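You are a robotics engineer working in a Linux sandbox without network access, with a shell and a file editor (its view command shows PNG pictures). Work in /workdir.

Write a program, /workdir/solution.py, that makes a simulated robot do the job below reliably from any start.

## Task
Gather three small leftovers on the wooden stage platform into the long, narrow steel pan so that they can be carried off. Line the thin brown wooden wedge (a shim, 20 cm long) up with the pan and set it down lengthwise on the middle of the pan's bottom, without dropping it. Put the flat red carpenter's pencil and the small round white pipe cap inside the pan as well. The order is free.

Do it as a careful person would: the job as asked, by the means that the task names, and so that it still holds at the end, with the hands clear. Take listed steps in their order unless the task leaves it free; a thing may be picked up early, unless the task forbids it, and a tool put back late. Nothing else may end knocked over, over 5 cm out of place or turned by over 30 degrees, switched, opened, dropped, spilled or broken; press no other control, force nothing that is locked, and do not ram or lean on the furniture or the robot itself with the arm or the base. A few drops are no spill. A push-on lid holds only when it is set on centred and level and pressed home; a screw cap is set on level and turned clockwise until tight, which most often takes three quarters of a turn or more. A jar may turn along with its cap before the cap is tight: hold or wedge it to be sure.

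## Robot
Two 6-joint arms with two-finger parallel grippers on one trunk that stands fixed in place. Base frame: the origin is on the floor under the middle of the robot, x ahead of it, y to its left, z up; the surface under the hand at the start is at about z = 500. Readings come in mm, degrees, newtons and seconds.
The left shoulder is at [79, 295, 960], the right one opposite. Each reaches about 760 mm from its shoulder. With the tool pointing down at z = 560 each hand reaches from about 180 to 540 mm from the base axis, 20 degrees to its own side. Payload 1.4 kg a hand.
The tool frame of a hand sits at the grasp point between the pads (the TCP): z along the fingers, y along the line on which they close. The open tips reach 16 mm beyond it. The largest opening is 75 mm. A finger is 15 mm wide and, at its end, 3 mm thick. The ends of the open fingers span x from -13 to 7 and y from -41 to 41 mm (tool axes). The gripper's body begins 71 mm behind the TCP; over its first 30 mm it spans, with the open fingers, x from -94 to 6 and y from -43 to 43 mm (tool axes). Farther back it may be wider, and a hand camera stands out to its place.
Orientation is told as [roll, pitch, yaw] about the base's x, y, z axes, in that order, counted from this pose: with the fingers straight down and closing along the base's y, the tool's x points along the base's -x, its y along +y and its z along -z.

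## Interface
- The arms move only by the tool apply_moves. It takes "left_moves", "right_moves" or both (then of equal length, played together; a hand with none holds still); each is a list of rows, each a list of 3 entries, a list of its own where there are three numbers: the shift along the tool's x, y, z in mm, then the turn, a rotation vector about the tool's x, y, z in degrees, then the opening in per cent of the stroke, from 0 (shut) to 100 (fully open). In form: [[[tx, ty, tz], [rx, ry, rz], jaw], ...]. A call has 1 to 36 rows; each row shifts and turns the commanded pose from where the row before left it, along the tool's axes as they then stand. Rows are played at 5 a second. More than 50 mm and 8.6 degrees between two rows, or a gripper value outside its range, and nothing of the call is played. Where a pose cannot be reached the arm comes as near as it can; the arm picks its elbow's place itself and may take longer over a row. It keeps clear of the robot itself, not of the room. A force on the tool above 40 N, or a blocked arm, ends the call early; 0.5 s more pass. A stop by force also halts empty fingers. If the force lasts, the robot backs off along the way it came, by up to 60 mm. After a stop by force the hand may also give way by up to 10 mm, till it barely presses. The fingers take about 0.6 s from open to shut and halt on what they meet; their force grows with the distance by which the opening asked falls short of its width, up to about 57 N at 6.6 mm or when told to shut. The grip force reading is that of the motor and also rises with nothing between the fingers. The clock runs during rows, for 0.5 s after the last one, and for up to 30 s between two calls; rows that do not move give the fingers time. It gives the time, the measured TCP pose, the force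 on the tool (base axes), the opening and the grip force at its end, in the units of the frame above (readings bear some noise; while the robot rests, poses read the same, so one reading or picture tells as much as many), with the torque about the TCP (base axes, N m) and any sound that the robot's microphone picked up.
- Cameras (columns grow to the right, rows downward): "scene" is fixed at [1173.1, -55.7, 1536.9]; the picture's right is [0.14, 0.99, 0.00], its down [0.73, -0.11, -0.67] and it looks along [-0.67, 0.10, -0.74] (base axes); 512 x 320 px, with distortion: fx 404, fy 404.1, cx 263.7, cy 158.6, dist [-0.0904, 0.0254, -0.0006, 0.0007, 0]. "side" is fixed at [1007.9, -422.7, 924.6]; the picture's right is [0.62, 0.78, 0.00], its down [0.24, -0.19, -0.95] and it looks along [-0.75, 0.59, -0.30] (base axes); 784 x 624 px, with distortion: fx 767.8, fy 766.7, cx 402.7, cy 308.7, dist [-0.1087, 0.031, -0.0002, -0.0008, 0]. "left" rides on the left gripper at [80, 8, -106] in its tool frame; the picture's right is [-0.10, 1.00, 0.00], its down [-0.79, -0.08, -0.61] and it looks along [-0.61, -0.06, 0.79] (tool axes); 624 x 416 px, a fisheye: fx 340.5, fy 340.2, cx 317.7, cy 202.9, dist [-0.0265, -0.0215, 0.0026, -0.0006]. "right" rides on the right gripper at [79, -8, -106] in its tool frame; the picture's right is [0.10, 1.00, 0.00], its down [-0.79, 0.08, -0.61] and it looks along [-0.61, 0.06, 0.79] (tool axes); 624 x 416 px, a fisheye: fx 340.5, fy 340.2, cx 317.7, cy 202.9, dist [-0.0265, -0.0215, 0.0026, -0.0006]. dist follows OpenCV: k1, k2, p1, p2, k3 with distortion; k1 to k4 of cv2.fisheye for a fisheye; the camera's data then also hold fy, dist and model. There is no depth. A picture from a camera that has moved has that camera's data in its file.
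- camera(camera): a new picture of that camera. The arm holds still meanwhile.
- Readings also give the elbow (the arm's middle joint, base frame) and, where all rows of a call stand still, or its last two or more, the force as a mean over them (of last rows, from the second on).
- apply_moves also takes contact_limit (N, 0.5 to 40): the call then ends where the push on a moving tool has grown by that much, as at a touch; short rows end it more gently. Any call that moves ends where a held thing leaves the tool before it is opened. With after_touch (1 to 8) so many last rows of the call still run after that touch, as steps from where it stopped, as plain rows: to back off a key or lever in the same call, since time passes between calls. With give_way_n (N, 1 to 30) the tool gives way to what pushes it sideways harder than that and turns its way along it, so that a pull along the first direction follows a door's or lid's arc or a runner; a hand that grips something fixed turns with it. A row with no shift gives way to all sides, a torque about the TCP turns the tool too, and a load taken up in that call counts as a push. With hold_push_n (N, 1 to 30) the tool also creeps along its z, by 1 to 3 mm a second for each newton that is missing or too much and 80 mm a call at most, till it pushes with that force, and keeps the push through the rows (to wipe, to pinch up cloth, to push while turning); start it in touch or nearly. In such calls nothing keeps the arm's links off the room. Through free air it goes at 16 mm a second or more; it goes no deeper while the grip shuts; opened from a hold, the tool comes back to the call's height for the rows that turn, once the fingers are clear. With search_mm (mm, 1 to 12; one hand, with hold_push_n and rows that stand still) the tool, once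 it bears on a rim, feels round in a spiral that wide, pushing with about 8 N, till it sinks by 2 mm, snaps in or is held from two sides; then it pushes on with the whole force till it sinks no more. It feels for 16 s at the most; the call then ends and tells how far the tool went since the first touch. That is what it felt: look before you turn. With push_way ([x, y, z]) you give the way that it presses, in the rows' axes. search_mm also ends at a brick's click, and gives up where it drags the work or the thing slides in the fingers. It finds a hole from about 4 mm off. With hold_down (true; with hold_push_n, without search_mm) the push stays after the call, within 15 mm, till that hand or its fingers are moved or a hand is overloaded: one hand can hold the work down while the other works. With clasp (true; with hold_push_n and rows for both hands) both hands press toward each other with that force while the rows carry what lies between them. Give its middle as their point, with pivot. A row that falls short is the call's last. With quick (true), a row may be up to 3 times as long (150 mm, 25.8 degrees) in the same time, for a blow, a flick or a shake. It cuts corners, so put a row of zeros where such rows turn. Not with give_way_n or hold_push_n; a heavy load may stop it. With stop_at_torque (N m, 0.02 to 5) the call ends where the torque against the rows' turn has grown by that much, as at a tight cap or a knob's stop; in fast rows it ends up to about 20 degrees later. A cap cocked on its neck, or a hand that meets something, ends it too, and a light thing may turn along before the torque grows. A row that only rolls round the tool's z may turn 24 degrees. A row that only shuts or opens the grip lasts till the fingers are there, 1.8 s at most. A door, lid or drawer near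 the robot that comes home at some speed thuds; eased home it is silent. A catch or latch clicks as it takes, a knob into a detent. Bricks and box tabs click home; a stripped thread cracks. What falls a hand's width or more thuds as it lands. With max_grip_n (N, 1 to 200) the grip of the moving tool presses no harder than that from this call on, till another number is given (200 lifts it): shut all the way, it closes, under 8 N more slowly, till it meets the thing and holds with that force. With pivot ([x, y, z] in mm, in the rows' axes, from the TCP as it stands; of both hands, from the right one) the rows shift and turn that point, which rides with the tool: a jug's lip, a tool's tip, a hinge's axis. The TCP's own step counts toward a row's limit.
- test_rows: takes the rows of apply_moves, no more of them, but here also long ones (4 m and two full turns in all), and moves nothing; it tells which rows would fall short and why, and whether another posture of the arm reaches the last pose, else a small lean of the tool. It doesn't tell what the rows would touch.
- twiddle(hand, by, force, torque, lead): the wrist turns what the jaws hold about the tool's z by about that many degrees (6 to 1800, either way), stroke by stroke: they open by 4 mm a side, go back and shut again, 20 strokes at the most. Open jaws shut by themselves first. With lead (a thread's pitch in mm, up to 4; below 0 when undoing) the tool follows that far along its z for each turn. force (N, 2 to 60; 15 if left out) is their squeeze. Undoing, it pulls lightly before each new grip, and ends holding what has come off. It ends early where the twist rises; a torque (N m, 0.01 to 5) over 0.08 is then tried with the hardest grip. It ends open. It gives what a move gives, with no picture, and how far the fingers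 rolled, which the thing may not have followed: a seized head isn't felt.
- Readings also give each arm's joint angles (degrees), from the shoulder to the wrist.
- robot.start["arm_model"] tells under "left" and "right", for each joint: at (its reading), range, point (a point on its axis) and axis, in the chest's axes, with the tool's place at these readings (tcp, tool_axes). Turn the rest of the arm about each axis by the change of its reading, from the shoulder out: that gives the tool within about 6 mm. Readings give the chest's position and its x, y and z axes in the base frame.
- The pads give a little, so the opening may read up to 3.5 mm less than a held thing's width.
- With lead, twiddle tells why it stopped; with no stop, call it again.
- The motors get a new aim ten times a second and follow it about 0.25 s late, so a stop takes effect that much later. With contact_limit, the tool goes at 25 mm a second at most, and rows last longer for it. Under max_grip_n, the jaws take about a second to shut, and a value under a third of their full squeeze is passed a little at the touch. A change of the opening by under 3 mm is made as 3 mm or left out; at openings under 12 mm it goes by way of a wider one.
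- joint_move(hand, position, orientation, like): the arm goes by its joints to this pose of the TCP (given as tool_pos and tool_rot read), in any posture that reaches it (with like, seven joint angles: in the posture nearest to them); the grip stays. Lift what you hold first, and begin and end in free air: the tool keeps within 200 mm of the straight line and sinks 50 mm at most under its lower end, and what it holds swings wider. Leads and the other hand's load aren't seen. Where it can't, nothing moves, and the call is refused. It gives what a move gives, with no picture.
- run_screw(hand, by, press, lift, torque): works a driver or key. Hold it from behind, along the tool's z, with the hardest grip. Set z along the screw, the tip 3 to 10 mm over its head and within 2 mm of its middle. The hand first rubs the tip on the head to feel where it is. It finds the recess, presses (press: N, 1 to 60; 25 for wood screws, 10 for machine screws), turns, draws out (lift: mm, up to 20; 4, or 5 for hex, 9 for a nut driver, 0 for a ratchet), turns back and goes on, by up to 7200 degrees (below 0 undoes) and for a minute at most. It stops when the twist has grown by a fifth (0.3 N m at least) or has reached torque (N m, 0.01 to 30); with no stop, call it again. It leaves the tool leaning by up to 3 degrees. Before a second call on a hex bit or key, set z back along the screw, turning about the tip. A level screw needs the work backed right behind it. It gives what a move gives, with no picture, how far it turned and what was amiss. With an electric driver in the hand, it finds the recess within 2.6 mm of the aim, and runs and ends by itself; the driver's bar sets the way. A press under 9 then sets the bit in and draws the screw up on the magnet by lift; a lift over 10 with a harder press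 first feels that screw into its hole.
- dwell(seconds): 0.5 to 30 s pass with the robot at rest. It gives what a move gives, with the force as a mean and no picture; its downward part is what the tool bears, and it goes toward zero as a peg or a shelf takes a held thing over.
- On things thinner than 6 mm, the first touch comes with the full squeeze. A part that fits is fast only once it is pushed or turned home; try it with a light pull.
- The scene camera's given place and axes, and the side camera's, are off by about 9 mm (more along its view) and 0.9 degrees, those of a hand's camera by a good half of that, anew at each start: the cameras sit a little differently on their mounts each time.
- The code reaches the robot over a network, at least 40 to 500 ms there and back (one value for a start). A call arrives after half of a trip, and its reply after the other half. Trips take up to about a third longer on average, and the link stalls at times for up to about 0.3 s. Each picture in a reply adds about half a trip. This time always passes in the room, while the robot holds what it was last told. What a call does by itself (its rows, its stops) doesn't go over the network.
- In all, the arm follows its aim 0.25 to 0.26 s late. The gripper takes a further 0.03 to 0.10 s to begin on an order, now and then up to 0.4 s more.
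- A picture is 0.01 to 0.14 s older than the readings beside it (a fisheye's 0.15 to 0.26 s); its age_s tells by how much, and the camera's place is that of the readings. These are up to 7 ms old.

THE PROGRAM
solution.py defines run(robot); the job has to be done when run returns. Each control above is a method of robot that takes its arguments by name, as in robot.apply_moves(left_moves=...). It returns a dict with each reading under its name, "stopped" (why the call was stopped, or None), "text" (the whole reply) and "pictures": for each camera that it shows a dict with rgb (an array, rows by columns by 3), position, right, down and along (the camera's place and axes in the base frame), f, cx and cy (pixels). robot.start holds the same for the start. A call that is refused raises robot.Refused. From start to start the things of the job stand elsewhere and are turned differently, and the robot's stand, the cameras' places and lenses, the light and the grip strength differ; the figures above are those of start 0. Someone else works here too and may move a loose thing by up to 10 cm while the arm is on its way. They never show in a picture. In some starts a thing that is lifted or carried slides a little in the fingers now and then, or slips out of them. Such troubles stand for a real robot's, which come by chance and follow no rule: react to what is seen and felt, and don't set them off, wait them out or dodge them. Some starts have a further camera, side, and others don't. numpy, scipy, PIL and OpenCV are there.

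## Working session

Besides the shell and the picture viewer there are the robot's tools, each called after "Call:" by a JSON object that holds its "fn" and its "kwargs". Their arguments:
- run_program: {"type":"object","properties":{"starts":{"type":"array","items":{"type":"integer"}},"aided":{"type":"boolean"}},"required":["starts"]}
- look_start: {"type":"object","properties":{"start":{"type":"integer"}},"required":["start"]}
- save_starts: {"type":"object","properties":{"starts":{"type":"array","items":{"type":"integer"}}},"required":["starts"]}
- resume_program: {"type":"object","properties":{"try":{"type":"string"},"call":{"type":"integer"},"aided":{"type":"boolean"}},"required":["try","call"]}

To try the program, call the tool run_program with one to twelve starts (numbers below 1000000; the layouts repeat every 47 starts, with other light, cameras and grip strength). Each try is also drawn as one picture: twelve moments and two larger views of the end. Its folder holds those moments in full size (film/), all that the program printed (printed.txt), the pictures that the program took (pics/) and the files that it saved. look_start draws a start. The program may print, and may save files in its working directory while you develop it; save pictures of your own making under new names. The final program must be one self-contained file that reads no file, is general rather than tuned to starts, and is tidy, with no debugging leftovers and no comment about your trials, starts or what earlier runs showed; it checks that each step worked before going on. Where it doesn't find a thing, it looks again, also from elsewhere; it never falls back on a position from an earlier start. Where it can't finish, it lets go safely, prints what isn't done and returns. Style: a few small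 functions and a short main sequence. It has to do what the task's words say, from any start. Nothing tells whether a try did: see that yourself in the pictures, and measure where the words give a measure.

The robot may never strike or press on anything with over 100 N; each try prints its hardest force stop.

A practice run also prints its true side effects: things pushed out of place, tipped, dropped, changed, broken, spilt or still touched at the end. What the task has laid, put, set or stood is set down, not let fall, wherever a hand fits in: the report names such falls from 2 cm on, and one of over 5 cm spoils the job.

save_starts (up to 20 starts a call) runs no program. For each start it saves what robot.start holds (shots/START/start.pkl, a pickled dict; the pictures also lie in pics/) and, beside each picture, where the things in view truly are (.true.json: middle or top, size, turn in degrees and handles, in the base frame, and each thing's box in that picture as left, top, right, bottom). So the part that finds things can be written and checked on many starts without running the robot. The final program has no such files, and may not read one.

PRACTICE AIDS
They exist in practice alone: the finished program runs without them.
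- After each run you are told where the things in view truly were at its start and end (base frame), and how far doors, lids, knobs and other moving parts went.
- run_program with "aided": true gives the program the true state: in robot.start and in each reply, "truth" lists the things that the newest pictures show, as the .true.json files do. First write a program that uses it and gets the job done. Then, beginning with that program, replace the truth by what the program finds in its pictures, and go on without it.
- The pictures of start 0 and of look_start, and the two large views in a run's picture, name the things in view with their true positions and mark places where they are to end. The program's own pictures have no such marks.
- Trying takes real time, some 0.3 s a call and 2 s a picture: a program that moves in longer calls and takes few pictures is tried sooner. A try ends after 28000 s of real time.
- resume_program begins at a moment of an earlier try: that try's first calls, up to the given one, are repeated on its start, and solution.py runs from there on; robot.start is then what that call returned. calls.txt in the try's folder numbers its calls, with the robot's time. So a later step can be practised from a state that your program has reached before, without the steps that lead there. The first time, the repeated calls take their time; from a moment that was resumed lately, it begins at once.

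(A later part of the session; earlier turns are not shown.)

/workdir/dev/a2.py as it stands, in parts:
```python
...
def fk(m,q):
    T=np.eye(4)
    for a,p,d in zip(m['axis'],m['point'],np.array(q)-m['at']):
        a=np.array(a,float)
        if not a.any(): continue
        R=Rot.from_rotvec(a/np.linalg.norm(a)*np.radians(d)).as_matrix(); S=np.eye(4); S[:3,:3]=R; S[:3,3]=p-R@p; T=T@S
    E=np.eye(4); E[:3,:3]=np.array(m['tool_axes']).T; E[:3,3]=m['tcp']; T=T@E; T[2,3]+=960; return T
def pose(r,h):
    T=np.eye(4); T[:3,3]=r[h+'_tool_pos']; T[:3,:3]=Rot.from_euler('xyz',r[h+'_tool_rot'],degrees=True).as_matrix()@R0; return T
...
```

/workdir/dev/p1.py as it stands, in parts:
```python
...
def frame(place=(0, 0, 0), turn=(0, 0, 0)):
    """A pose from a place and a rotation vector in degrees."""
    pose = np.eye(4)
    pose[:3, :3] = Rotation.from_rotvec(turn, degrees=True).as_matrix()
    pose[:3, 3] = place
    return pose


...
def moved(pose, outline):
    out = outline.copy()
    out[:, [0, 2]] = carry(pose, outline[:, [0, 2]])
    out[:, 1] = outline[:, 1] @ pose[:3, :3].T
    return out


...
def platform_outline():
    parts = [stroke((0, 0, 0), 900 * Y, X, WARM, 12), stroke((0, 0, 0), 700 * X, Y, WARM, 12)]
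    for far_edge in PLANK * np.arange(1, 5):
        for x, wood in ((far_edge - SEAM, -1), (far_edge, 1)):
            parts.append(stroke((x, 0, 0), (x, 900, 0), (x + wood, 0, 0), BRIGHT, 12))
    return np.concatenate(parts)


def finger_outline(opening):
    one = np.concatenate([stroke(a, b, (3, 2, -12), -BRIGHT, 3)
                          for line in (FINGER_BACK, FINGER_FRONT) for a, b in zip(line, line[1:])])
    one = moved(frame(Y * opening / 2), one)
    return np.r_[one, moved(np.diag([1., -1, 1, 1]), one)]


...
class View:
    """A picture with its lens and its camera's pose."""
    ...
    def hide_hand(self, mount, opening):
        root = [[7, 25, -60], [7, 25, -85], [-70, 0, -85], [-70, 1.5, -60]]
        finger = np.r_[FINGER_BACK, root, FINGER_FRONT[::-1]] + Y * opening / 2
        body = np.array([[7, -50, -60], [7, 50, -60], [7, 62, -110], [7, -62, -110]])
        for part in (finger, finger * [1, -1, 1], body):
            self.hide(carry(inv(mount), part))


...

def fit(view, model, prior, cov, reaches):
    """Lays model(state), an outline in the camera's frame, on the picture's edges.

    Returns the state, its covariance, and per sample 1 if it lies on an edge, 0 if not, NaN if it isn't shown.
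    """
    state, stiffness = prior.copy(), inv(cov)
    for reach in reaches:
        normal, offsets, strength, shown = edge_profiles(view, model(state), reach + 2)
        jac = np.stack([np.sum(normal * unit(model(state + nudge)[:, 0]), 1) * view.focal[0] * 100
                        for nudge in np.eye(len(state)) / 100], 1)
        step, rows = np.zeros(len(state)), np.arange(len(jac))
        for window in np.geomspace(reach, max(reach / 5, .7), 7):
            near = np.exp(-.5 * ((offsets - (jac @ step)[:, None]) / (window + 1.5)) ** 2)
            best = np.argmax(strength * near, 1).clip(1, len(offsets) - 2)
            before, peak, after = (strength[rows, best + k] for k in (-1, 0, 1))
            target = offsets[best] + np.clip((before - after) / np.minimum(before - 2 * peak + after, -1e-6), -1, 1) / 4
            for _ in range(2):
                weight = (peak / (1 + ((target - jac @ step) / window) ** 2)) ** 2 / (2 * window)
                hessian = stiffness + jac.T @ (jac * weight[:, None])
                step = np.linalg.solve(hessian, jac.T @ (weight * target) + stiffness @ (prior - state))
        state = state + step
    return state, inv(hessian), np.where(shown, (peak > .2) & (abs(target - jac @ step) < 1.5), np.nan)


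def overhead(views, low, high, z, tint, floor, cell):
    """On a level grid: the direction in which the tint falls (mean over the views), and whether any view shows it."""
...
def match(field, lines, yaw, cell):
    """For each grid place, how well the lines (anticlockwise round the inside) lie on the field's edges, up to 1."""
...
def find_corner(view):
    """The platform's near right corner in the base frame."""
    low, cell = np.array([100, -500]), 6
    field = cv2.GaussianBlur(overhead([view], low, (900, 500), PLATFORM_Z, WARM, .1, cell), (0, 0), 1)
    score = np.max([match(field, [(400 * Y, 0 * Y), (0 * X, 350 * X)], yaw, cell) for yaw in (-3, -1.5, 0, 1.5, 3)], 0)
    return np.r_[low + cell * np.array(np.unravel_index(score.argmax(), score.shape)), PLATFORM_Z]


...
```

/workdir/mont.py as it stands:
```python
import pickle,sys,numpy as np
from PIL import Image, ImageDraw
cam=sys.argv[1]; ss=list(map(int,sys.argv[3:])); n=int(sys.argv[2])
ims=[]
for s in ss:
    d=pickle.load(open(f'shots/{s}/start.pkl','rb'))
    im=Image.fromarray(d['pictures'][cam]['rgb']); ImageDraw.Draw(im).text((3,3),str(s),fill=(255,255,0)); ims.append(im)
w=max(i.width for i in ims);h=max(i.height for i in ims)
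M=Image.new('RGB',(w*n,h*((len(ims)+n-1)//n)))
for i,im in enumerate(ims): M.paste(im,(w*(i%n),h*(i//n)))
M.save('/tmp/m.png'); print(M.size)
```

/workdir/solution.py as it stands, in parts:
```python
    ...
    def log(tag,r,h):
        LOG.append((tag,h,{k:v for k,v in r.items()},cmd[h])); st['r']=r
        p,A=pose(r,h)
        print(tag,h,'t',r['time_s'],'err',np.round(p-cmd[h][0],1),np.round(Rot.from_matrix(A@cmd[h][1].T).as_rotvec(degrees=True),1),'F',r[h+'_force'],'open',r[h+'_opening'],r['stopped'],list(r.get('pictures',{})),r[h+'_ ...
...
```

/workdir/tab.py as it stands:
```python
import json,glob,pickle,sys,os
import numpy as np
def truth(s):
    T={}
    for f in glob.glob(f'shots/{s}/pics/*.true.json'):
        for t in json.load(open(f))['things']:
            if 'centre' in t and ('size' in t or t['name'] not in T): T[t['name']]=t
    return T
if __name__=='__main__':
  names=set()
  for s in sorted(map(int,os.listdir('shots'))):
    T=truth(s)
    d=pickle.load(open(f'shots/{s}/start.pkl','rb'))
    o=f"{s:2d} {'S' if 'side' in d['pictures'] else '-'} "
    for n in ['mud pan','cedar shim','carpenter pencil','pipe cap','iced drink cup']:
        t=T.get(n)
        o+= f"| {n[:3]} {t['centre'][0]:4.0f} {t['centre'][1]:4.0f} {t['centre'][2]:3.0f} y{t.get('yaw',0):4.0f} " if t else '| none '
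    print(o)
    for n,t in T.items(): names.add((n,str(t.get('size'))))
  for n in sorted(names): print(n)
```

View /tmp/m.png

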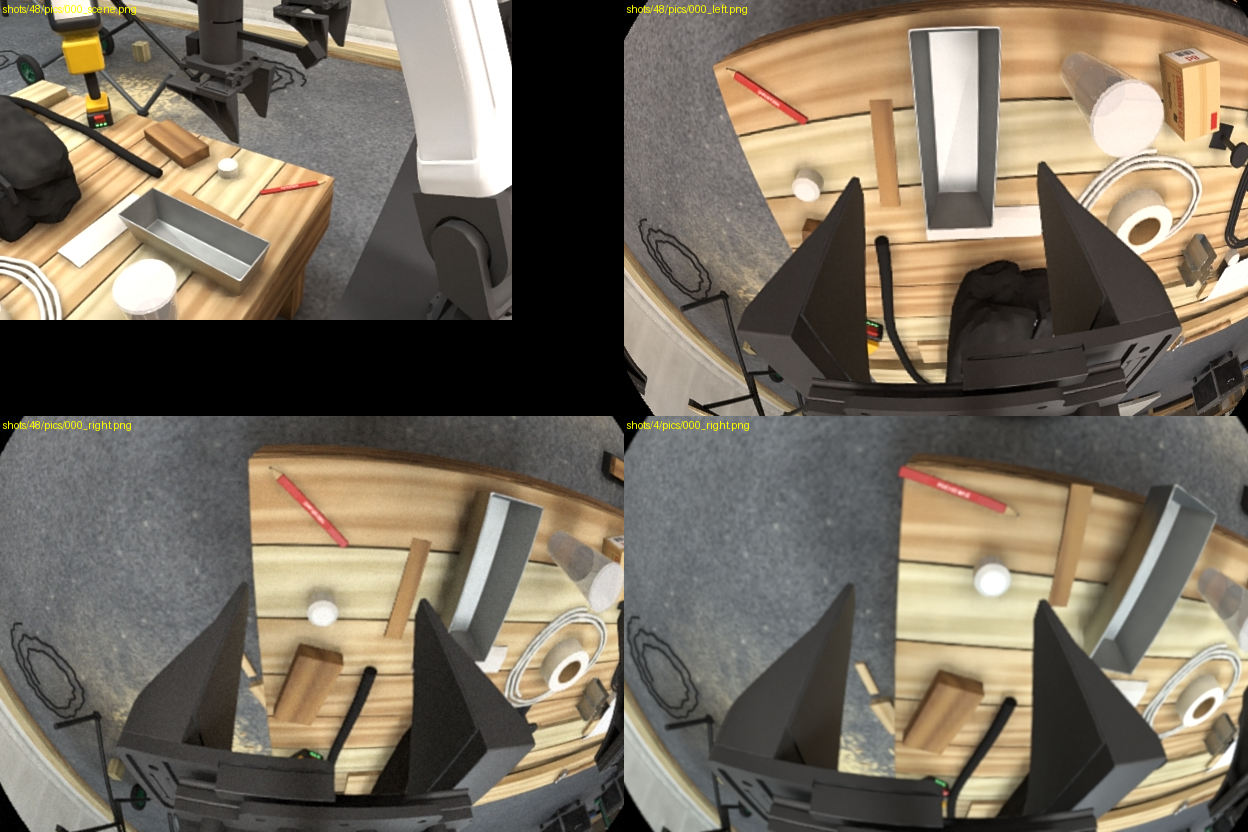

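```bash
cd /workdir; cat > dev/d1.py <<'E'
import sys; sys.path[:0]=['dev','.']
from c3 import *
for s in range(52):
    d=pickle.load(open(f'shots/{s}/start.pkl','rb')); T=truth(s); cup=T['iced drink cup']['centre']; c0=np.array([cup[0]-98.5,cup[1]-570,500])
    o=f'{s} {c0} cam {d["pictures"]["scene"]["position"]}'
    for k in ('scene','left','right','side'):
        v=View(d['pictures'][k]); o+=f' {k} {(find_corner(v)-c0)[:2]}'
    print(o)
E
python dev/d1.py
```

```text
0 [ 301.5 -220.   500. ] cam [1173.1  -55.7 1536.9] scene [2.5 2. ] left [-9.5 20. ] right [14.5  2. ] side [ -3.5 -34. ]
1 [ 351.5 -270.   500. ] cam [1084.6  111.9 1131.2] scene [-23.5 -14. ] left [-23.5   4. ] right [  0.5 -14. ] side [-11.5 -92. ]
2 [ 301.5 -220.   500. ] cam [1034.1  224.3 1103.9] scene [  2.5 -16. ] left [-9.5 38. ] right [-3.5 20. ] side [ -27.5 -100. ]
3 [ 251.5 -270.   500. ] cam [ 964.2  135.8 1187.1] scene [-19.5  -8. ] left [ 4.5 -8. ] right [10.5  4. ] side [ 10.5 -38. ]
4 [ 351.5 -220.   500. ] cam [ 860.9  268.6 1285.2] scene [-11.5  -4. ] left [ -5.5 -34. ] right [12.5 14. ] side [  6.5 -10. ]
5 [ 251.5 -170.   500. ] cam [1017.4  159.5 1108.2] scene [-25.5 -18. ] left [ 34.5 -42. ] right [292.5  12. ] side [424.5 252. ]
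6 [ 301.5 -170.   500. ] cam [ 962.1  381.6 1107.6] scene [  2.5 -12. ] left [ -3.5 450. ] right [-27.5  -6. ] side [ -3.5 -12. ]
7 [ 351.5 -270.   500. ] cam [ 717.6  359.3 1334.8] scene [ 0.5 -2. ] left [ 18.5 -44. ] right [ 12.5 -20. ] side [-5.5  4. ]
8 [ 351.5 -220.   500. ] cam [1047.4 -162.8 1195.5] scene [ 6.5 -4. ] left [-35.5 440. ] right [-5.5 32. ] side [390.5 284. ]
9 [ 251.5 -220.   500. ] cam [ 817.3  164.3 1274.5] scene [16.5  2. ] left [64.5 32. ] right [280.5  20. ] side [ 22.5 -34. ]
10 [ 301.5 -220.   500. ] cam [ 932.2 -284.4 1120.4] scene [-15.5  14. ] left [-15.5 -34. ] right [8.5 8. ] side [  2.5 -46. ]
11 [ 351.5 -220.   500. ] cam [1067.2  266.8 1116.3] scene [12.5  8. ] left [ 18.5 -64. ] right [-5.5  2. ] side [ -5.5 -28. ]
12 [ 301.5 -220.   500. ] cam [ 956.2 -274.6 1122.2] scene [  2.5 -22. ] left [-15.5 -10. ] right [-21.5 482. ] side [-21.5 -28. ]
13 [ 301.5 -220.   500. ] cam [ 856.3  566.5 1577.8] scene [ -9.5 -10. ] left [-9.5 -4. ] right [2.5 8. ] side [  8.5 -16. ]
14 [ 251.5 -170.   500. ] cam [ 907.1 -238.7 1192.4] scene [4.5 6. ] left [16.5  6. ] right [10.5 12. ] side [ 16.5 -84. ]
15 [ 251.5 -270.   500. ] cam [ 870.7 -260.3 1209.7] scene [-1.5 -8. ] left [ 22.5 -26. ] right [280.5  10. ] side [ -37.5 -110. ]
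16 [ 301.5 -270.   500. ] cam [1253.3 -138.4 1431.4] scene [ 8.5 -8. ] left [-39.5  28. ] right [ 26.5 532. ] side [-9.5  4. ]
17 [ 351.5 -270.   500. ] cam [1056.3  138.3 1155.7] scene [-23.5 -20. ] left [ 12.5 -32. ] right [ 0.5 -8. ] side [ -5.5 -74. ]
18 [ 351.5 -170.   500. ] cam [ 995.3  -86.6 1255. ] scene [  6.5 -18. ] left [ 18.5 510. ] right [-29.5 -12. ] side [-5.5 -6. ]
19 [ 301.5 -270.   500. ] cam [ 993.3 -190.6 1174.5] scene [14.5  4. ] left [  8.5 -56. ] right [  2.5 508. ] side [398.5 244. ]
20 [ 301.5 -270.   500. ] cam [ 867.9 -454.8 1138.8] scene [ -9.5 -32. ] left [ 20.5 -20. ] right [-15.5   4. ] side [ 8.5 10. ]
21 [ 351.5 -170.   500. ] cam [1073.3 -145.6 1156.9] scene [-11.5  -6. ] left [-17.5  -6. ] right [-5.5 12. ] side [-17.5 -12. ]
22 [ 351.5 -220.   500. ] cam [ 971.3  271.2 1227.2] scene [18.5  8. ] left [-17.5 500. ] right [-11.5  14. ] side [420.5 206. ]
23 [ 351.5 -170.   500. ] cam [1036.8  256.5 1164.8] scene [6.5 0. ] left [384.5 300. ] right [-41.5   6. ] side [408.5 282. ]
24 [ 301.5 -220.   500. ] cam [1373.5   51.4 1287.9] scene [ 32.5 -22. ] left [-15.5   8. ] right [  2.5 506. ] side [ 14.5 -46. ]
25 [ 351.5 -170.   500. ] cam [ 987.8  229.  1254. ] scene [-11.5  12. ] left [24.5 -6. ] right [-35.5 -18. ] side [ -5.5 -12. ]
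26 [ 251.5 -220.   500. ] cam [ 855.7 -297.6 1188.8] scene [ -1.5 -22. ] left [ -7.5 -22. ] right [304.5   8. ] side [   4.5 -100. ]
27 [ 351.5 -220.   500. ] cam [ 958.   136.3 1301.8] scene [-17.5  -4. ] left [-5.5  8. ] right [30.5 20. ] side [-23.5 -94. ]
28 [ 301.5 -220.   500. ] cam [1011.9 -129.  1099.9] scene [-15.5 -10. ] left [2.5 8. ] right [272.5   2. ] side [416.5 278. ]
29 [ 301.5 -220.   500. ] cam [1267.5  491.2 1267.1] scene [ -3.5 -22. ] left [-3.5  2. ] right [2.5 8. ] side [ 2.5 -4. ]
30 [ 301.5 -220.   500. ] cam [ 842.5 -175.7 1276.5] scene [-3.5  8. ] left [ 2.5 20. ] right [ 8.5 20. ] side [-3.5  2. ]
31 [ 251.5 -170.   500. ] cam [ 854.8 -194.5 1165.1] scene [-25.5  -6. ] left [424.5 312. ] right [-1.5 36. ] side [424.5 234. ]
32 [ 251.5 -220.   500. ] cam [1202.5 -371.4 1305.5] scene [-13.5   8. ] left [  4.5 -16. ] right [274.5  32. ] side [-1.5  2. ]
33 [ 351.5 -220.   500. ] cam [ 916.   119.6 1313.3] scene [ 6.5 20. ] left [48.5 26. ] right [-23.5   2. ] side [0.5 2. ]
34 [ 251.5 -170.   500. ] cam [ 953.7 -381.7 1510. ] scene [-31.5 -12. ] left [-13.5  24. ] right [ 10.5 480. ] side [ 4.5 -6. ]
35 [ 301.5 -220.   500. ] cam [ 982.3  149.8 1136.8] scene [-3.5  2. ] left [2.5 8. ] right [ 2.5 20. ] side [ -9.5 -70. ]
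36 [ 301.5 -220.   500. ] cam [1390.  -107.7 1840.8] scene [ -3.5 -10. ] left [8.5 8. ] right [-27.5 500. ] side [-15.5  -4. ]
37 [ 351.5 -220.   500. ] cam [1096.6   14.3 1089.4] scene [-17.5   2. ] left [-53.5  38. ] right [-35.5 -10. ] side [420.5 248. ]
38 [ 251.5 -170.   500. ] cam [ 810.3  137.7 1322.8] scene [16.5  0. ] left [274.5 -24. ] right [280.5   0. ] side [  4.5 -90. ]
39 [ 351.5 -170.   500. ] cam [ 934.5  248.8 1265. ] scene [18.5 12. ] left [-47.5 456. ] right [-29.5 -24. ] side [ -5.5 -60. ]
40 [ 301.5 -170.   500. ] cam [1243.5 -168.9 1417. ] scene [-3.5  6. ] left [-39.5  30. ] right [-9.5 12. ] side [-45.5 -18. ]
41 [ 301.5 -220.   500. ] cam [ 826.9 -228.1 1289.9] scene [14.5 -4. ] left [2.5 2. ] right [ -9.5 -16. ] side [416.5 242. ]
42 [ 251.5 -170.   500. ] cam [ 685.3 -316.9 1338.4] scene [-19.5 -18. ] left [ 22.5 -18. ] right [-1.5 30. ] side [-19.5 -42. ]
43 [ 301.5 -270.   500. ] cam [ 989.8 -247.9 1181. ] scene [-15.5  -2. ] left [-15.5  28. ] right [-33.5  -8. ] side [ -9.5 -20. ]
44 [ 301.5 -170.   500. ] cam [1246.8   -9.7 1450.2] scene [ -9.5 -18. ] left [14.5 30. ] right [-39.5  -6. ] side [  8.5 -54. ]
45 [ 301.5 -270.   500. ] cam [1029.6  125.2 1163. ] scene [38.5 22. ] left [ 2.5 16. ] right [ -3.5 520. ] side [  2.5 -38. ]
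46 [ 251.5 -220.   500. ] cam [ 886.1  -22.  1198.2] scene [22.5  2. ] left [10.5  8. ] right [16.5 -4. ] side [-13.5   2. ]
47 [ 301.5 -220.   500. ] cam [ 973.2  -44.3 1240.2] scene [-9.5  8. ] left [-9.5 20. ] right [2.5 2. ] side [-57.5 -88. ]
48 [ 351.5 -270.   500. ] cam [ 122.9  542.6 1156.1] scene [414.5 226. ] left [-23.5  10. ] right [ 6.5 10. ] side [ 6.5 -2. ]
49 [ 301.5 -220.   500. ] cam [ 942.1 -256.5 1180.8] scene [ 20.5 -10. ] left [-9.5 20. ] right [ 32.5 584. ] side [2.5 2. ]
50 [ 251.5 -270.   500. ] cam [1031.8  451.8 1485.6] scene [16.5 28. ] left [ 4.5 -8. ] right [ -7.5 532. ] side [388.5 250. ]
51 [ 351.5 -220.   500. ] cam [ 591.2 -618.9 1164.8] scene [  0.5 -58. ] left [-23.5 -40. ] right [18.5 14. ] side [-17.5 -10. ]
```

```bash
cd /workdir; cat > dev/d2.py <<'E'
import sys; sys.path[:0]=['dev','.']
from c3 import *
import collections
S=collections.defaultdict(list)
for s in range(47):
    T=truth(s); cup=T['iced drink cup']['centre']; c0=np.array([cup[0]-98.5,cup[1]-570,500])
    for n,t in T.items(): S[n].append(np.r_[np.array(t['centre'])-c0,t.get('yaw',0)])
for n,a in S.items(): a=np.array(a); print(n,len(a),a.min(0),a.max(0))
A=[]
for s in range(52):
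    d=pickle.load(open(f'shots/{s}/start.pkl','rb')); A.append(np.r_[d['left_tool_pos'],d['left_tool_rot'],d['right_tool_pos'],d['right_tool_rot'],d['chest position']])
print(np.min(A,0),np.max(A,0),sep='\n')
E
python dev/d2.py
```

```text
cedar shim 47 [  27.5  158.     4.  -180. ] [230.5 307.    4.  180. ]
carpenter pencil 47 [  31.5   33.     4.  -173. ] [271.5 201.    4.  168. ]
mud pan 47 [  97.5  342.    39.  -180. ] [178.5 440.   39.  180. ]
pipe cap 47 [ 130.5   43.    18.  -178. ] [352.5 291.   18.  166. ]
drink cup lid 47 [ 98.5 570.  163.  160. ] [ 98.5 570.  163.  160. ]
iced drink cup 47 [ 98.5 570.   80.  160. ] [ 98.5 570.   80.  160. ]
baseboard offcut 21 [378.5 420.    6.  177. ] [378.5 420.    6.  177. ]
nail box 17 [ 108.5  770.    35.  -163. ] [ 108.5  770.    35.  -163. ]
joint tape roll 3 [ 398.5  740.    26.  -174. ] [ 398.5  740.    26.  -174. ]
building cable 3 [397.5 722.    5.    0. ] [397.5 722.    5.    0. ]
lumber offcut 2 [448.5  90.   19.  163. ] [448.5  90.   19.  163. ]
[ 322.1  107.8  794.5   -0.6   -0.8   -1.1  324.9 -234.5  793.2   -0.4   -0.7   -0.2   -0.3   -0.2  959.8]
[439.6 313.1 899.7   0.7   0.8   0.  445.2 -30.3 894.1   0.7   0.2   0.3   0.2   0.2 960.3]
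```

Call:
{"fn": "save_starts", "kwargs": {"starts": [1001,1002,1003,1004,1005,1006,1007,1008,1009,1010,1011,1012,1013,1014,1015,1016,1017,1018,1019,1020]}}

```text
shots/1001: start.pkl, pics/000_scene.true.json, pics/000_right.true.json, pics/000_left.true.json, pics/000_side.true.json
shots/1002: start.pkl, pics/000_scene.true.json, pics/000_right.true.json, pics/000_left.true.json, pics/000_side.true.json
shots/1003: start.pkl, pics/000_scene.true.json, pics/000_right.true.json, pics/000_left.true.json, pics/000_side.true.json
shots/1004: start.pkl, pics/000_scene.true.json, pics/000_right.true.json, pics/000_left.true.json, pics/000_side.true.json
shots/1005: start.pkl, pics/000_scene.true.json, pics/000_right.true.json, pics/000_left.true.json, pics/000_side.true.json
shots/1006: start.pkl, pics/000_scene.true.json, pics/000_right.true.json, pics/000_left.true.json, pics/000_side.true.json
shots/1007: start.pkl, pics/000_scene.true.json, pics/000_right.true.json, pics/000_left.true.json, pics/000_side.true.json
shots/1008: start.pkl, pics/000_scene.true.json, pics/000_right.true.json, pics/000_left.true.json, pics/000_side.true.json
shots/1009: start.pkl, pics/000_scene.true.json, pics/000_right.true.json, pics/000_left.true.json, pics/000_side.true.json
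shots/1010: start.pkl, pics/000_scene.true.json, pics/000_right.true.json, pics/000_left.true.json, pics/000_side.true.json
shots/1011: start.pkl, pics/000_scene.true.json, pics/000_right.true.json, pics/000_left.true.json, pics/000_side.true.json
shots/1012: start.pkl, pics/000_scene.true.json, pics/000_right.true.json, pics/000_left.true.json, pics/000_side.true.json
shots/1013: start.pkl, pics/000_scene.true.json, pics/000_right.true.json, pics/000_left.true.json, pics/000_side.true.json
shots/1014: start.pkl, pics/000_scene.true.json, pics/000_right.true.json, pics/000_left.true.json, pics/000_side.true.json
shots/1015: start.pkl, pics/000_scene.true.json, pics/000_right.true.json, pics/000_left.true.json, pics/000_side.true.json
shots/1016: start.pkl, pics/000_scene.true.json, pics/000_right.true.json, pics/000_left.true.json, pics/000_side.true.json
shots/1017: start.pkl, pics/000_scene.true.json, pics/000_right.true.json, pics/000_left.true.json, pics/000_side.true.json
shots/1018: start.pkl, pics/000_scene.true.json, pics/000_right.true.json, pics/000_left.true.json, pics/000_side.true.json
shots/1019: start.pkl, pics/000_scene.true.json, pics/000_right.true.json, pics/000_left.true.json, pics/000_side.true.json
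shots/1020: start.pkl, pics/000_scene.true.json, pics/000_right.true.json, pics/000_left.true.json, pics/000_side.true.json
```

```bash
cd /workdir; python mont.py scene 4 1001 1002 1003 1004 1005 1006 1007 1008 1009 1010 1011 1012 1013 1014 1015 1016 1017 1018 1019 1020; python - <<'E'
from PIL import Image
im=Image.open('/tmp/m.png'); im.resize((im.width*3//4,im.height*3//4),Image.LANCZOS).save('/tmp/m.png')
E
python tab.py | sed -n 53,75p
```

```text
(2048, 1600)
1001 S | mud  430  230 539 y 180 | ced  333   59 504 y -48 | car  357 -110 504 y -37 | pip  475   81 518 y 123 | ice  350  400 580 y 160 
1002 S | mud  349  139 539 y-178 | ced  356   22 504 y -13 | car  459 -210 504 y  42 | pip  534  -75 518 y 115 | ice  350  300 580 y 160 
1003 S | mud  420  119 539 y 180 | ced  497   23 504 y   3 | car  367 -187 504 y -30 | pip  654  -14 518 y 109 | ice  400  300 580 y 160 
1004 S | mud  502  146 539 y  -4 | ced  488    2 504 y -14 | car  443 -153 504 y -57 | pip  543 -136 518 y -26 | ice  450  300 580 y 160 
1005 S | mud  514  254 539 y-178 | ced  441  117 504 y  22 | car  599  -71 504 y 114 | pip  503  -34 518 y-161 | ice  450  400 580 y 160 
1006 S | mud  480  130 539 y 180 | ced  419   18 504 y 175 | car  400 -130 504 y  -5 | pip  636  -36 518 y-175 | ice  400  300 580 y 160 
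1007 S | mud  450  148 539 y-172 | ced  455   -2 504 y -24 | car  411 -166 504 y-173 | pip  547 -199 518 y -81 | ice  400  300 580 y 160 
1008 S | mud  515  235 539 y   3 | ced  441   30 504 y  13 | car  449 -115 504 y -50 | pip  629   15 518 y   6 | ice  450  400 580 y 160 
1009 S | mud  476  220 539 y 179 | ced  454   40 504 y-129 | car  477 -160 504 y 167 | pip  667  -14 518 y  87 | ice  450  350 580 y 160 
1010 S | mud  450  252 539 y   5 | ced  422   95 504 y -31 | car  461  -97 504 y 100 | pip  644   61 518 y  83 | ice  450  400 580 y 160 
1011 S | mud  480  180 539 y 180 | ced  413   87 504 y   4 | car  388 -146 504 y  24 | pip  546 -162 518 y  48 | ice  400  350 580 y 160 
1012 S | mud  530  230 539 y-180 | ced  477  104 504 y  22 | car  487  -22 504 y  16 | pip  674   66 518 y-118 | ice  450  400 580 y 160 
1013 S | mud  353  202 539 y 171 | ced  347   -4 504 y 110 | car  498 -168 504 y -31 | pip  504  -29 518 y -93 | ice  350  350 580 y 160 
1014 S | mud  530  180 539 y 180 | ced  445    2 504 y 111 | car  594 -159 504 y  -2 | pip  564  -81 518 y 124 | ice  450  350 580 y 160 
1015 S | mud  411  167 539 y-168 | ced  440   40 504 y 180 | car  419  -60 504 y -52 | pip  570 -135 518 y  33 | ice  400  350 580 y 160 
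1016 S | mud  480  180 539 y 180 | ced  472   75 504 y  -3 | car  365 -130 504 y  -6 | pip  596  -45 518 y  -5 | ice  400  350 580 y 160 
1017 S | mud  401  169 539 y   8 | ced  495   15 504 y-167 | car  342 -119 504 y -66 | pip  554 -135 518 y -40 | ice  400  350 580 y 160 
1018 S | mud  367  243 539 y 167 | ced  420  119 504 y-176 | car  335   -9 504 y-157 | pip  497  -25 518 y -76 | ice  350  400 580 y 160 
1019 S | mud  376  141 539 y   3 | ced  326  -29 504 y -13 | car  342 -149 504 y 136 | pip  548    7 518 y 166 | ice  350  350 580 y 160 
1020 S | mud  530  180 539 y 180 | ced  570    1 504 y -78 | car  418  -59 504 y 163 | pip  674   27 518 y-127 | ice  450  350 580 y 160 
('baseboard offcut', '[70.0, 220.0, 13.0]')
('building cable', 'None')
('carpenter pencil', '[168.0, 14.0, 8.0]')
```

View /tmp/m.png

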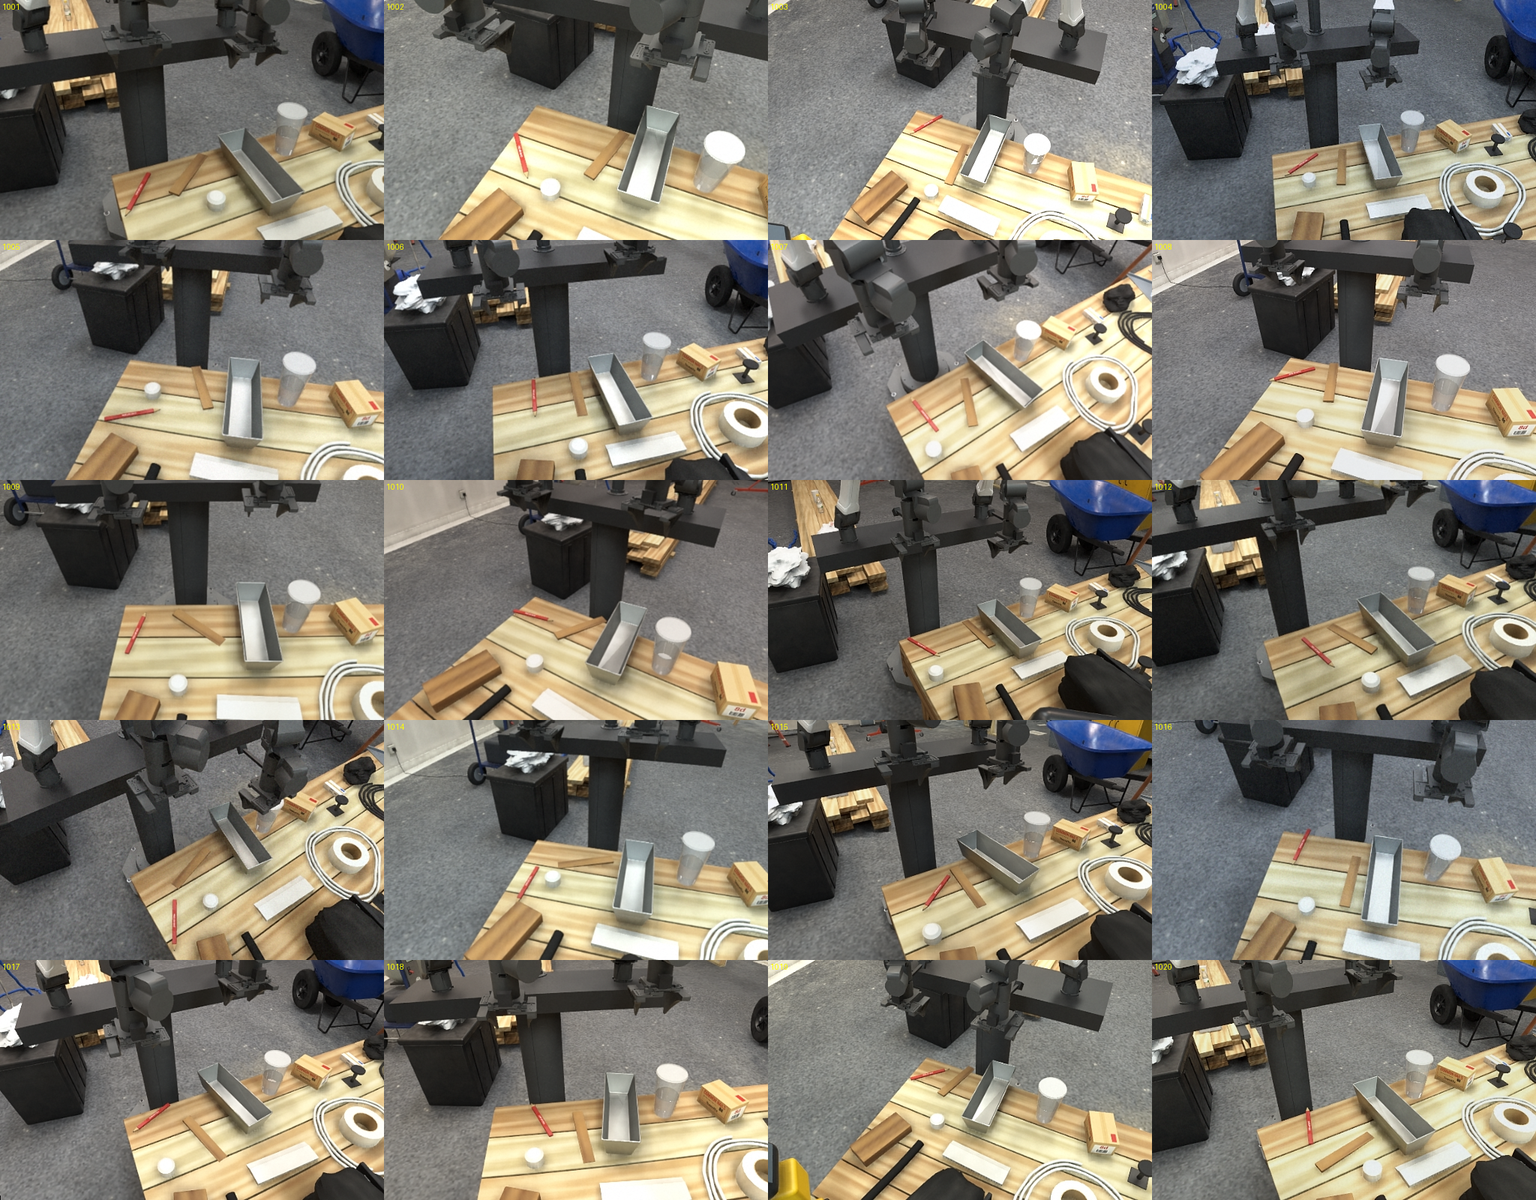

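```bash
cd /workdir; python - <<'E'
s=open('dev/p1.py').read()
s=s.replace('''def fit(view, model, prior, cov, reaches):''','''def fit(view, model, prior, cov, reaches, start=None):''').replace("state, stiffness = prior.copy(), inv(cov)","state, stiffness = prior if start is None else start, inv(cov)")
s=s.replace('''    score = np.max([match(field, [(400 * Y, 0 * Y), (0 * X, 350 * X)], yaw, cell) for yaw in (-3, -1.5, 0, 1.5, 3)], 0)
''','''    score = np.max([match(field, [(400 * Y, 0 * Y), (0 * X, 350 * X)], yaw, cell) for yaw in (-3, -1.5, 0, 1.5, 3)], 0)
    score = score[:380 // cell, :480 // cell]
''')
s+='''


def register(view, camera, prior, cov, guesses):
    """Corrects camera(state), the view's pose, by the platform's edges and seams; tries several guesses."""
    def model(state):
        return moved(inv(camera(state)), PLATFORM)
    starts = [prior, *np.random.default_rng(0).multivariate_normal(prior, cov, guesses - 1)]
    state, cov, hits = max((fit(view, model, prior, cov, (24, 10, 4), start) for start in starts), key=lambda r: np.nansum(r[2]))
    view.pose = camera(state)
    return state, cov, hits

PLATFORM = platform_outline()
'''
open('dev/p1.py','w').write(s)
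E
cat > dev/c3.py <<'E'
import sys,time,pickle,os; sys.path[:0]=['dev','.']
from p1 import *
import p1
from tab import truth
from a2 import pose,fk
np.set_printoptions(precision=1,suppress=True,linewidth=200)
NAMES={'pan':'mud pan','shim':'cedar shim','pencil':'carpenter pencil','cap':'pipe cap'}
STARTS=sorted(map(int,os.listdir('shots')))
def corner(T):
    cup=T['iced drink cup']['centre']; return np.array([cup[0]-98.5,cup[1]-570,500])
def reg(s,G=8):
    d=pickle.load(open(f'shots/{s}/start.pkl','rb')); views={k:View(d['pictures'][k]) for k in('scene','left','right')}; o=''
    c=np.median([find_corner(v) for v in views.values()],0); o+=f'c {(c-corner(truth(s)))[:2]} '
    v=views['scene']; P0=frame(-c)@v.pose
    z,C,hit=register(v,lambda z:frame(z[:3])@P0@frame(turn=z[3:]),np.zeros(6),np.diag([20,20,10,1,1,1])**2.,G); o+=f'scene {np.nanmean(hit):.2f}'
    for h in('left','right'):
        v=views[h]; M0=inv(pose(d,h))@v.pose; E=finger_outline(75.); m=d['arm_model'][h]
        zm,_,hit=fit(v,lambda z:moved(inv(frame(z)@M0),E),np.zeros(3),np.eye(3)*16,(30,12,4)); M=frame(zm)@M0; v.hide_hand(M,75.); o+=f' | {h} fing {np.nanmean(hit):.2f}'
        cam=lambda z:frame(-c-z[6:])@fk(m,m['at']+np.insert(z[:6],2,0))@M
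        z,C,hit=register(v,cam,np.zeros(9),np.diag([2]*6+[20,20,3])**2.,G); o+=f' tab {np.nanmean(hit):.2f} {int(np.nansum(hit))} {z[:6]}'
    return views,o
def load(s,R=[]):
    if not R: R.append(pickle.load(open('dev/reg.pkl','rb')))
    d=pickle.load(open(f'shots/{s}/start.pkl','rb')); V={}
    for k,(P,m) in R[0][s].items():
        v=View(d['pictures'][k]); v.pose=P; v.log[np.unpackbits(m).reshape(v.log.shape[:2])>0]=np.nan; V[k]=v
    return V
def one(s):
    t=time.time(); V,o=reg(s); print(s,o,round(time.time()-t,1),flush=True); return s,{k:(v.pose,np.packbits(np.isnan(v.log[...,0]))) for k,v in V.items()}
if __name__=='__main__':
  import multiprocessing as mp; cv2.setNumThreads(1)
  pickle.dump(dict(mp.Pool(2).map(one,STARTS)),open('dev/reg.pkl','wb'))
E
OMP_NUM_THREADS=1 OPENBLAS_NUM_THREADS=1 python dev/c3.py > /tmp/o; sort -n /tmp/o | sed 's/\[[^]]*\] *|/|/g' | cut -c1-110
```

```text
0 c [2.5 2. ] scene 0.82 | left fing 0.97 tab 0.72 367 | right fing 0.99 tab 0.75 445 [-0.7 -0.1  0.4  1.7 -0.
1 c [-23.5 -14. ] scene 0.82 | left fing 0.97 tab 0.59 309 | right fing 0.99 tab 0.69 417 [-1.6  0.2  1.1  0.3
2 c [-3.5 20. ] scene 0.84 | left fing 0.99 tab 0.74 395 | right fing 0.99 tab 0.76 442 [ 1.5  0.3  0.2  0.5  
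3 c [ 4.5 -8. ] scene 0.81 | left fing 0.88 tab 0.73 389 | right fing 0.92 tab 0.74 440 [-0.  -0.5 -0.2  0.4  
4 c [-5.5 -4. ] scene 0.83 | left fing 0.84 tab 0.69 355 | right fing 0.99 tab 0.57 307 [-0.3  4.4  1.5 -3.  -
5 c [ 34.5 -18. ] scene 0.85 | left fing 0.94 tab 0.68 360 | right fing 0.83 tab 0.76 435 [ 1.2 -0.5  2.1 -0.4
6 c [ 2.5 -6. ] scene 0.82 | left fing 0.97 tab 0.68 373 | right fing 0.96 tab 0.69 415 [-0.4 -0.4 -0.2 -0.4 -
7 c [ 12.5 -20. ] scene 0.83 | left fing 0.97 tab 0.68 365 | right fing 0.97 tab 0.67 366 [-1.  -0.3 -0.4 -0.3
8 c [-5.5 -4. ] scene 0.81 | left fing 0.94 tab 0.67 291 | right fing 0.94 tab 0.69 392 [-0.2  1.6  0.8 -1.3  
9 c [64.5 20. ] scene 0.86 | left fing 0.98 tab 0.69 371 | right fing 0.97 tab 0.74 417 [ 0.3  0.8 -0.7  1.3  
10 c [-15.5   8. ] scene 0.81 | left fing 1.00 tab 0.75 384 | right fing 0.92 tab 0.73 431 [ 0.9  0.2  0.8  1.
11 c [12.5  2. ] scene 0.83 | left fing 0.98 tab 0.61 313 | right fing 1.00 tab 0.63 311 [-0.7  2.   0.2 -2.2 
12 c [  2.5 -22. ] scene 0.78 | left fing 0.97 tab 0.75 409 | right fing 0.96 tab 0.69 401 [-1.1 -0.5 -0.4 -1.
13 c [-9.5 -4. ] scene 0.85 | left fing 0.88 tab 0.68 342 | right fing 0.99 tab 0.68 368 [ 0.  -0.1  0.2 -0.1 
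14 c [10.5  6. ] scene 0.84 | left fing 0.90 tab 0.73 382 | right fing 0.97 tab 0.74 438 [-0.2  0.2 -0.1  0.5 
15 c [22.5 -8. ] scene 0.79 | left fing 0.94 tab 0.73 396 | right fing 0.96 tab 0.72 393 [-1.2 -0.1 -0.4  0.1 
16 c [ 2.5 22. ] scene 0.80 | left fing 0.89 tab 0.64 357 | right fing 0.96 tab 0.65 360 [ 1.8  0.3  0.1  0.5 
17 c [  0.5 -20. ] scene 0.85 | left fing 0.98 tab 0.75 368 | right fing 0.96 tab 0.72 374 [-0.9 -0.4 -0.2 -0.
18 c [-17.5 -12. ] scene 0.81 | left fing 0.99 tab 0.66 337 | right fing 0.97 tab 0.67 407 [-0.9 -1.  -0.1 -0.
19 c [ 14.5 -14. ] scene 0.84 | left fing 0.97 tab 0.73 376 | right fing 0.92 tab 0.75 438 [-1.3 -0.2  0.1  1.
20 c [ -9.5 -20. ] scene 0.77 | left fing 0.91 tab 0.74 402 | right fing 1.00 tab 0.67 381 [ 0.   1.   0.6 -2.
21 c [-11.5  -6. ] scene 0.82 | left fing 0.98 tab 0.72 393 | right fing 1.00 tab 0.61 359 [-0.8  0.3  0.8  0.
22 c [18.5  8. ] scene 0.82 | left fing 0.92 tab 0.66 366 | right fing 0.91 tab 0.65 373 [-0.5  0.1 -0.5 -0.3 
23 c [-5.5  6. ] scene 0.82 | left fing 0.89 tab 0.62 354 | right fing 1.00 tab 0.58 332 [ 0.9  0.1 -0.  -0.5 
24 c [ 8.5 -4. ] scene 0.79 | left fing 0.98 tab 0.71 383 | right fing 0.98 tab 0.71 388 [-0.2 -0.  -0.2 -0.6 
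25 c [-11.5  -6. ] scene 0.84 | left fing 1.00 tab 0.65 354 | right fing 1.00 tab 0.61 337 [ 0.1 -1.  -0.5 -1.
26 c [ -1.5 -22. ] scene 0.78 | left fing 0.98 tab 0.72 378 | right fing 0.96 tab 0.74 419 [-0.8 -0.7  0.6  2.
27 c [-5.5  8. ] scene 0.86 | left fing 0.88 tab 0.69 344 | right fing 0.99 tab 0.69 381 [-1.2  3.7  1.6 -2.5 
28 c [2.5 2. ] scene 0.83 | left fing 0.97 tab 0.71 395 | right fing 0.92 tab 0.69 416 [ 0.2 -0.  -0.3 -0.8  1
29 c [-3.5  2. ] scene 0.78 | left fing 0.97 tab 0.74 399 | right fing 0.99 tab 0.71 411 [ 0.8  0.5  0.2 -0.6 
30 c [ 2.5 20. ] scene 0.82 | left fing 1.00 tab 0.69 381 | right fing 0.98 tab 0.71 409 [-0.2  0.7  0.6  1.8 
31 c [-1.5 -6. ] scene 0.82 | left fing 0.97 tab 0.68 358 | right fing 1.00 tab 0.70 374 [ 0.2  0.   0.7  1.8 
32 c [4.5 8. ] scene 0.74 | left fing 0.82 tab 0.72 395 | right fing 0.99 tab 0.71 356 [ 1.1 -0.1  0.3  1.6  4
33 c [ 6.5 20. ] scene 0.84 | left fing 0.97 tab 0.77 412 | right fing 0.99 tab 0.71 340 [ 1.1  0.7 -0.2 -0.6 
34 c [-13.5  18. ] scene 0.78 | left fing 0.97 tab 0.73 400 | right fing 1.00 tab 0.74 414 [-0.   0.2  0.4  0.
35 c [2.5 8. ] scene 0.86 | left fing 0.97 tab 0.72 376 | right fing 0.98 tab 0.75 421 [ 1.   0.2  0.2  0.7  2
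36 c [  8.5 -10. ] scene 0.84 | left fing 0.98 tab 0.69 377 | right fing 1.00 tab 0.71 392 [-1.6 -0.2 -0.4 -0.
37 c [-35.5   2. ] scene 0.85 | left fing 0.96 tab 0.63 350 | right fing 0.99 tab 0.62 375 [ 2.4 -1.9 -0.2  0.
38 c [70.5  0. ] scene 0.84 | left fing 0.99 tab 0.69 311 | right fing 0.91 tab 0.73 432 [ 0.9  0.   1.  -1.9 
39 c [-29.5  -6. ] scene 0.63 | left fing 0.94 tab 0.66 361 | right fing 0.99 tab 0.62 383 [ 2.  -1.7 -0.3 -0.
40 c [-9.5 12. ] scene 0.75 | left fing 0.99 tab 0.70 400 | right fing 0.98 tab 0.73 392 [ 1.5 -0.   0.1 -0.1 
41 c [ 2.5 -4. ] scene 0.81 | left fing 1.00 tab 0.71 369 | right fing 0.97 tab 0.73 415 [ 0.5  0.2  0.  -0.8 
42 c [ -1.5 -18. ] scene 0.76 | left fing 0.98 tab 0.66 349 | right fing 0.98 tab 0.70 359 [ 0.  -0.2  0.8  1.
43 c [-15.5  -2. ] scene 0.85 | left fing 0.83 tab 0.71 361 | right fing 0.93 tab 0.65 415 [ 2.  -1.9 -0.7 -0.
44 c [-9.5 -6. ] scene 0.81 | left fing 0.99 tab 0.69 361 | right fing 0.98 tab 0.66 316 [ 0.3 -0.7 -0.6 -1.8 
45 c [ 2.5 16. ] scene 0.80 | left fing 0.90 tab 0.66 326 | right fing 0.91 tab 0.71 432 [ 0.7  0.8 -0.  -2.2 
46 c [16.5  2. ] scene 0.87 | left fing 0.92 tab 0.78 418 | right fing 0.94 tab 0.73 403 [-0.8 -0.6 -0.6  0.4 
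47 c [-9.5  8. ] scene 0.83 | left fing 0.99 tab 0.67 330 | right fing 0.96 tab 0.75 461 [-0.8  0.8  0.7 -0.  
48 c [-23.5  10. ] scene 0.70 | left fing 0.93 tab 0.68 379 | right fing 0.96 tab 0.66 397 [-1.2  0.3  0.9  0.
49 c [ 2.5 20. ] scene 0.80 | left fing 0.98 tab 0.70 390 | right fing 0.97 tab 0.73 427 [ 1.5  0.2  0.2  1.  
50 c [ 4.5 28. ] scene 0.85 | left fing 0.96 tab 0.70 361 | right fing 1.00 tab 0.72 412 [ 1.1 -0.5 -0.6  0.7 
51 c [  0.5 -40. ] scene 0.74 | left fing 1.00 tab 0.59 320 | right fing 1.00 tab 0.74 402 [-1.3  0.4  1.2  2.
1001 c [10.5 12. ] scene 0.81 | left fing 0.90 tab 0.74 395 | right fing 0.98 tab 0.78 457 [-0.1  0.4 -0.   0.
1002 c [ 10.5 -14. ] scene 0.85 | left fing 0.78 tab 0.72 392 | right fing 0.83 tab 0.76 402 [-1.  -0.5 -0.3  
1003 c [ 8.5 16. ] scene 0.86 | left fing 0.83 tab 0.71 394 | right fing 0.96 tab 0.73 446 [ 1.5  0.4  0.   0.
1004 c [  0.5 -20. ] scene 0.84 | left fing 0.94 tab 0.73 350 | right fing 0.97 tab 0.59 348 [-1.   1.   0.3 -
1005 c [-23.5 -12. ] scene 0.81 | left fing 0.99 tab 0.70 377 | right fing 0.99 tab 0.68 424 [-0.8 -0.8  0.  -
1006 c [  2.5 -14. ] scene 0.82 | left fing 0.96 tab 0.76 381 | right fing 0.99 tab 0.68 354 [-1.1  0.7  0.5 -
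1007 c [ 2.5 -8. ] scene 0.80 | left fing 0.84 tab 0.74 415 | right fing 1.00 tab 0.72 429 [ 0.1  1.2  0.5 -2.
1008 c [-11.5   0. ] scene 0.81 | left fing 1.00 tab 0.68 345 | right fing 0.98 tab 0.64 334 [-0.6  3.4  0.7 -
1009 c [6.5 8. ] scene 0.85 | left fing 0.94 tab 0.63 346 | right fing 0.96 tab 0.68 378 [-0.7 -0.2 -0.3  0.1 
1010 c [-29.5  18. ] scene 0.82 | left fing 0.93 tab 0.63 352 | right fing 0.98 tab 0.68 395 [ 1.3 -0.4  0.4  
1011 c [ -9.5 -10. ] scene 0.70 | left fing 0.90 tab 0.70 367 | right fing 0.99 tab 0.74 457 [-0.2  0.3  0.3 -
1012 c [-17.5 -18. ] scene 0.79 | left fing 0.96 tab 0.71 399 | right fing 0.99 tab 0.67 382 [-0.2 -0.9 -0.4 -
1013 c [28.5 -4. ] scene 0.82 | left fing 0.96 tab 0.68 367 | right fing 0.97 tab 0.69 405 [-1.   0.5  0.1  1.
1014 c [-5.5  2. ] scene 0.82 | left fing 0.92 tab 0.67 373 | right fing 0.97 tab 0.66 373 [-1.5  3.1  1.7 -1.
1015 c [  2.5 -10. ] scene 0.79 | left fing 0.97 tab 0.65 313 | right fing 0.87 tab 0.70 422 [-0.3 -0.4 -0.4 -
1016 c [2.5 2. ] scene 0.81 | left fing 0.97 tab 0.72 401 | right fing 0.93 tab 0.76 447 [ 0.2  0.2  0.  -0.3 
1017 c [8.5 8. ] scene 0.83 | left fing 0.99 tab 0.72 387 | right fing 0.96 tab 0.73 410 [-0.5  0.3  0.6  2.1 
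1018 c [ 4.5 12. ] scene 0.84 | left fing 1.00 tab 0.73 377 | right fing 0.98 tab 0.72 401 [ 0.5  0.2  0.5  2.
1019 c [  4.5 -10. ] scene 0.86 | left fing 0.78 tab 0.71 387 | right fing 0.94 tab 0.75 379 [ 0.6  0.   0.5  
1020 c [ 6.5 -4. ] scene 0.79 | left fing 0.98 tab 0.69 367 | right fing 1.00 tab 0.68 381 [ 0.5  0.1 -0.  -0.
```

```bash
cd /workdir; cat > dev/d1.py <<'E'
import sys; sys.path[:0]=['dev','.']
from c3 import *
E={}
for s in STARTS:
    d=pickle.load(open(f'shots/{s}/start.pkl','rb')); c0=corner(truth(s))
    V=[View(d['pictures'][k]) for k in('scene','left','right')]
    for h,v in zip(('left','right'),V[1:]): v.hide_hand(inv(pose(d,h))@v.pose,75.)
    low,cell=np.array([100,-500]),6
    for nv in (3,2):
      f0=overhead(V[-nv:],low,(900,500),PLATFORM_Z,WARM,.1,cell)
      for sg in (2,3,4):
       for L in (400,600):
        f=cv2.GaussianBlur(f0,(0,0),sg); sc=match(f,[(L*Y,0*Y),(0*X,350*X)],0,cell)[:63,:80]
        E.setdefault((nv,sg,L),[]).append(low+cell*np.array(np.unravel_index(sc.argmax(),sc.shape))-c0[:2])
for k,e in E.items(): e=np.array(e); print(k,e.mean(0),e.std(0),abs(e).max(0))
E
python dev/d1.py
```

```text
(3, 2, 400) [-0.7 -2. ] [14.4 13.4] [35.5 40. ]
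(3, 2, 600) [-3.6 -1.6] [15.1 13.5] [53.5 40. ]
(3, 3, 400) [-1.  -2.2] [14.7 12.6] [35.5 40. ]
(3, 3, 600) [-4.2 -1.9] [15.  12.8] [53.5 40. ]
(3, 4, 400) [-1.9 -2.2] [14.4 12.2] [41.5 40. ]
(3, 4, 600) [-5.3 -1.7] [13.9 12.4] [47.5 40. ]
(2, 2, 400) [-10.8   2.1] [21.3 23.1] [65.5 56. ]
(2, 2, 600) [-10.9   7.5] [21.5 42.1] [ 59.5 232. ]
(2, 3, 400) [-12.5   1.4] [21.3 21.9] [65.5 52. ]
(2, 3, 600) [-9.8  5. ] [34.6 31.8] [220.5 194. ]
(2, 4, 400) [-11.7   1.7] [34.7 19.8] [220.5  50. ]
(2, 4, 600) [-12.8   2. ] [34.7 19.9] [220.5  50. ]
```

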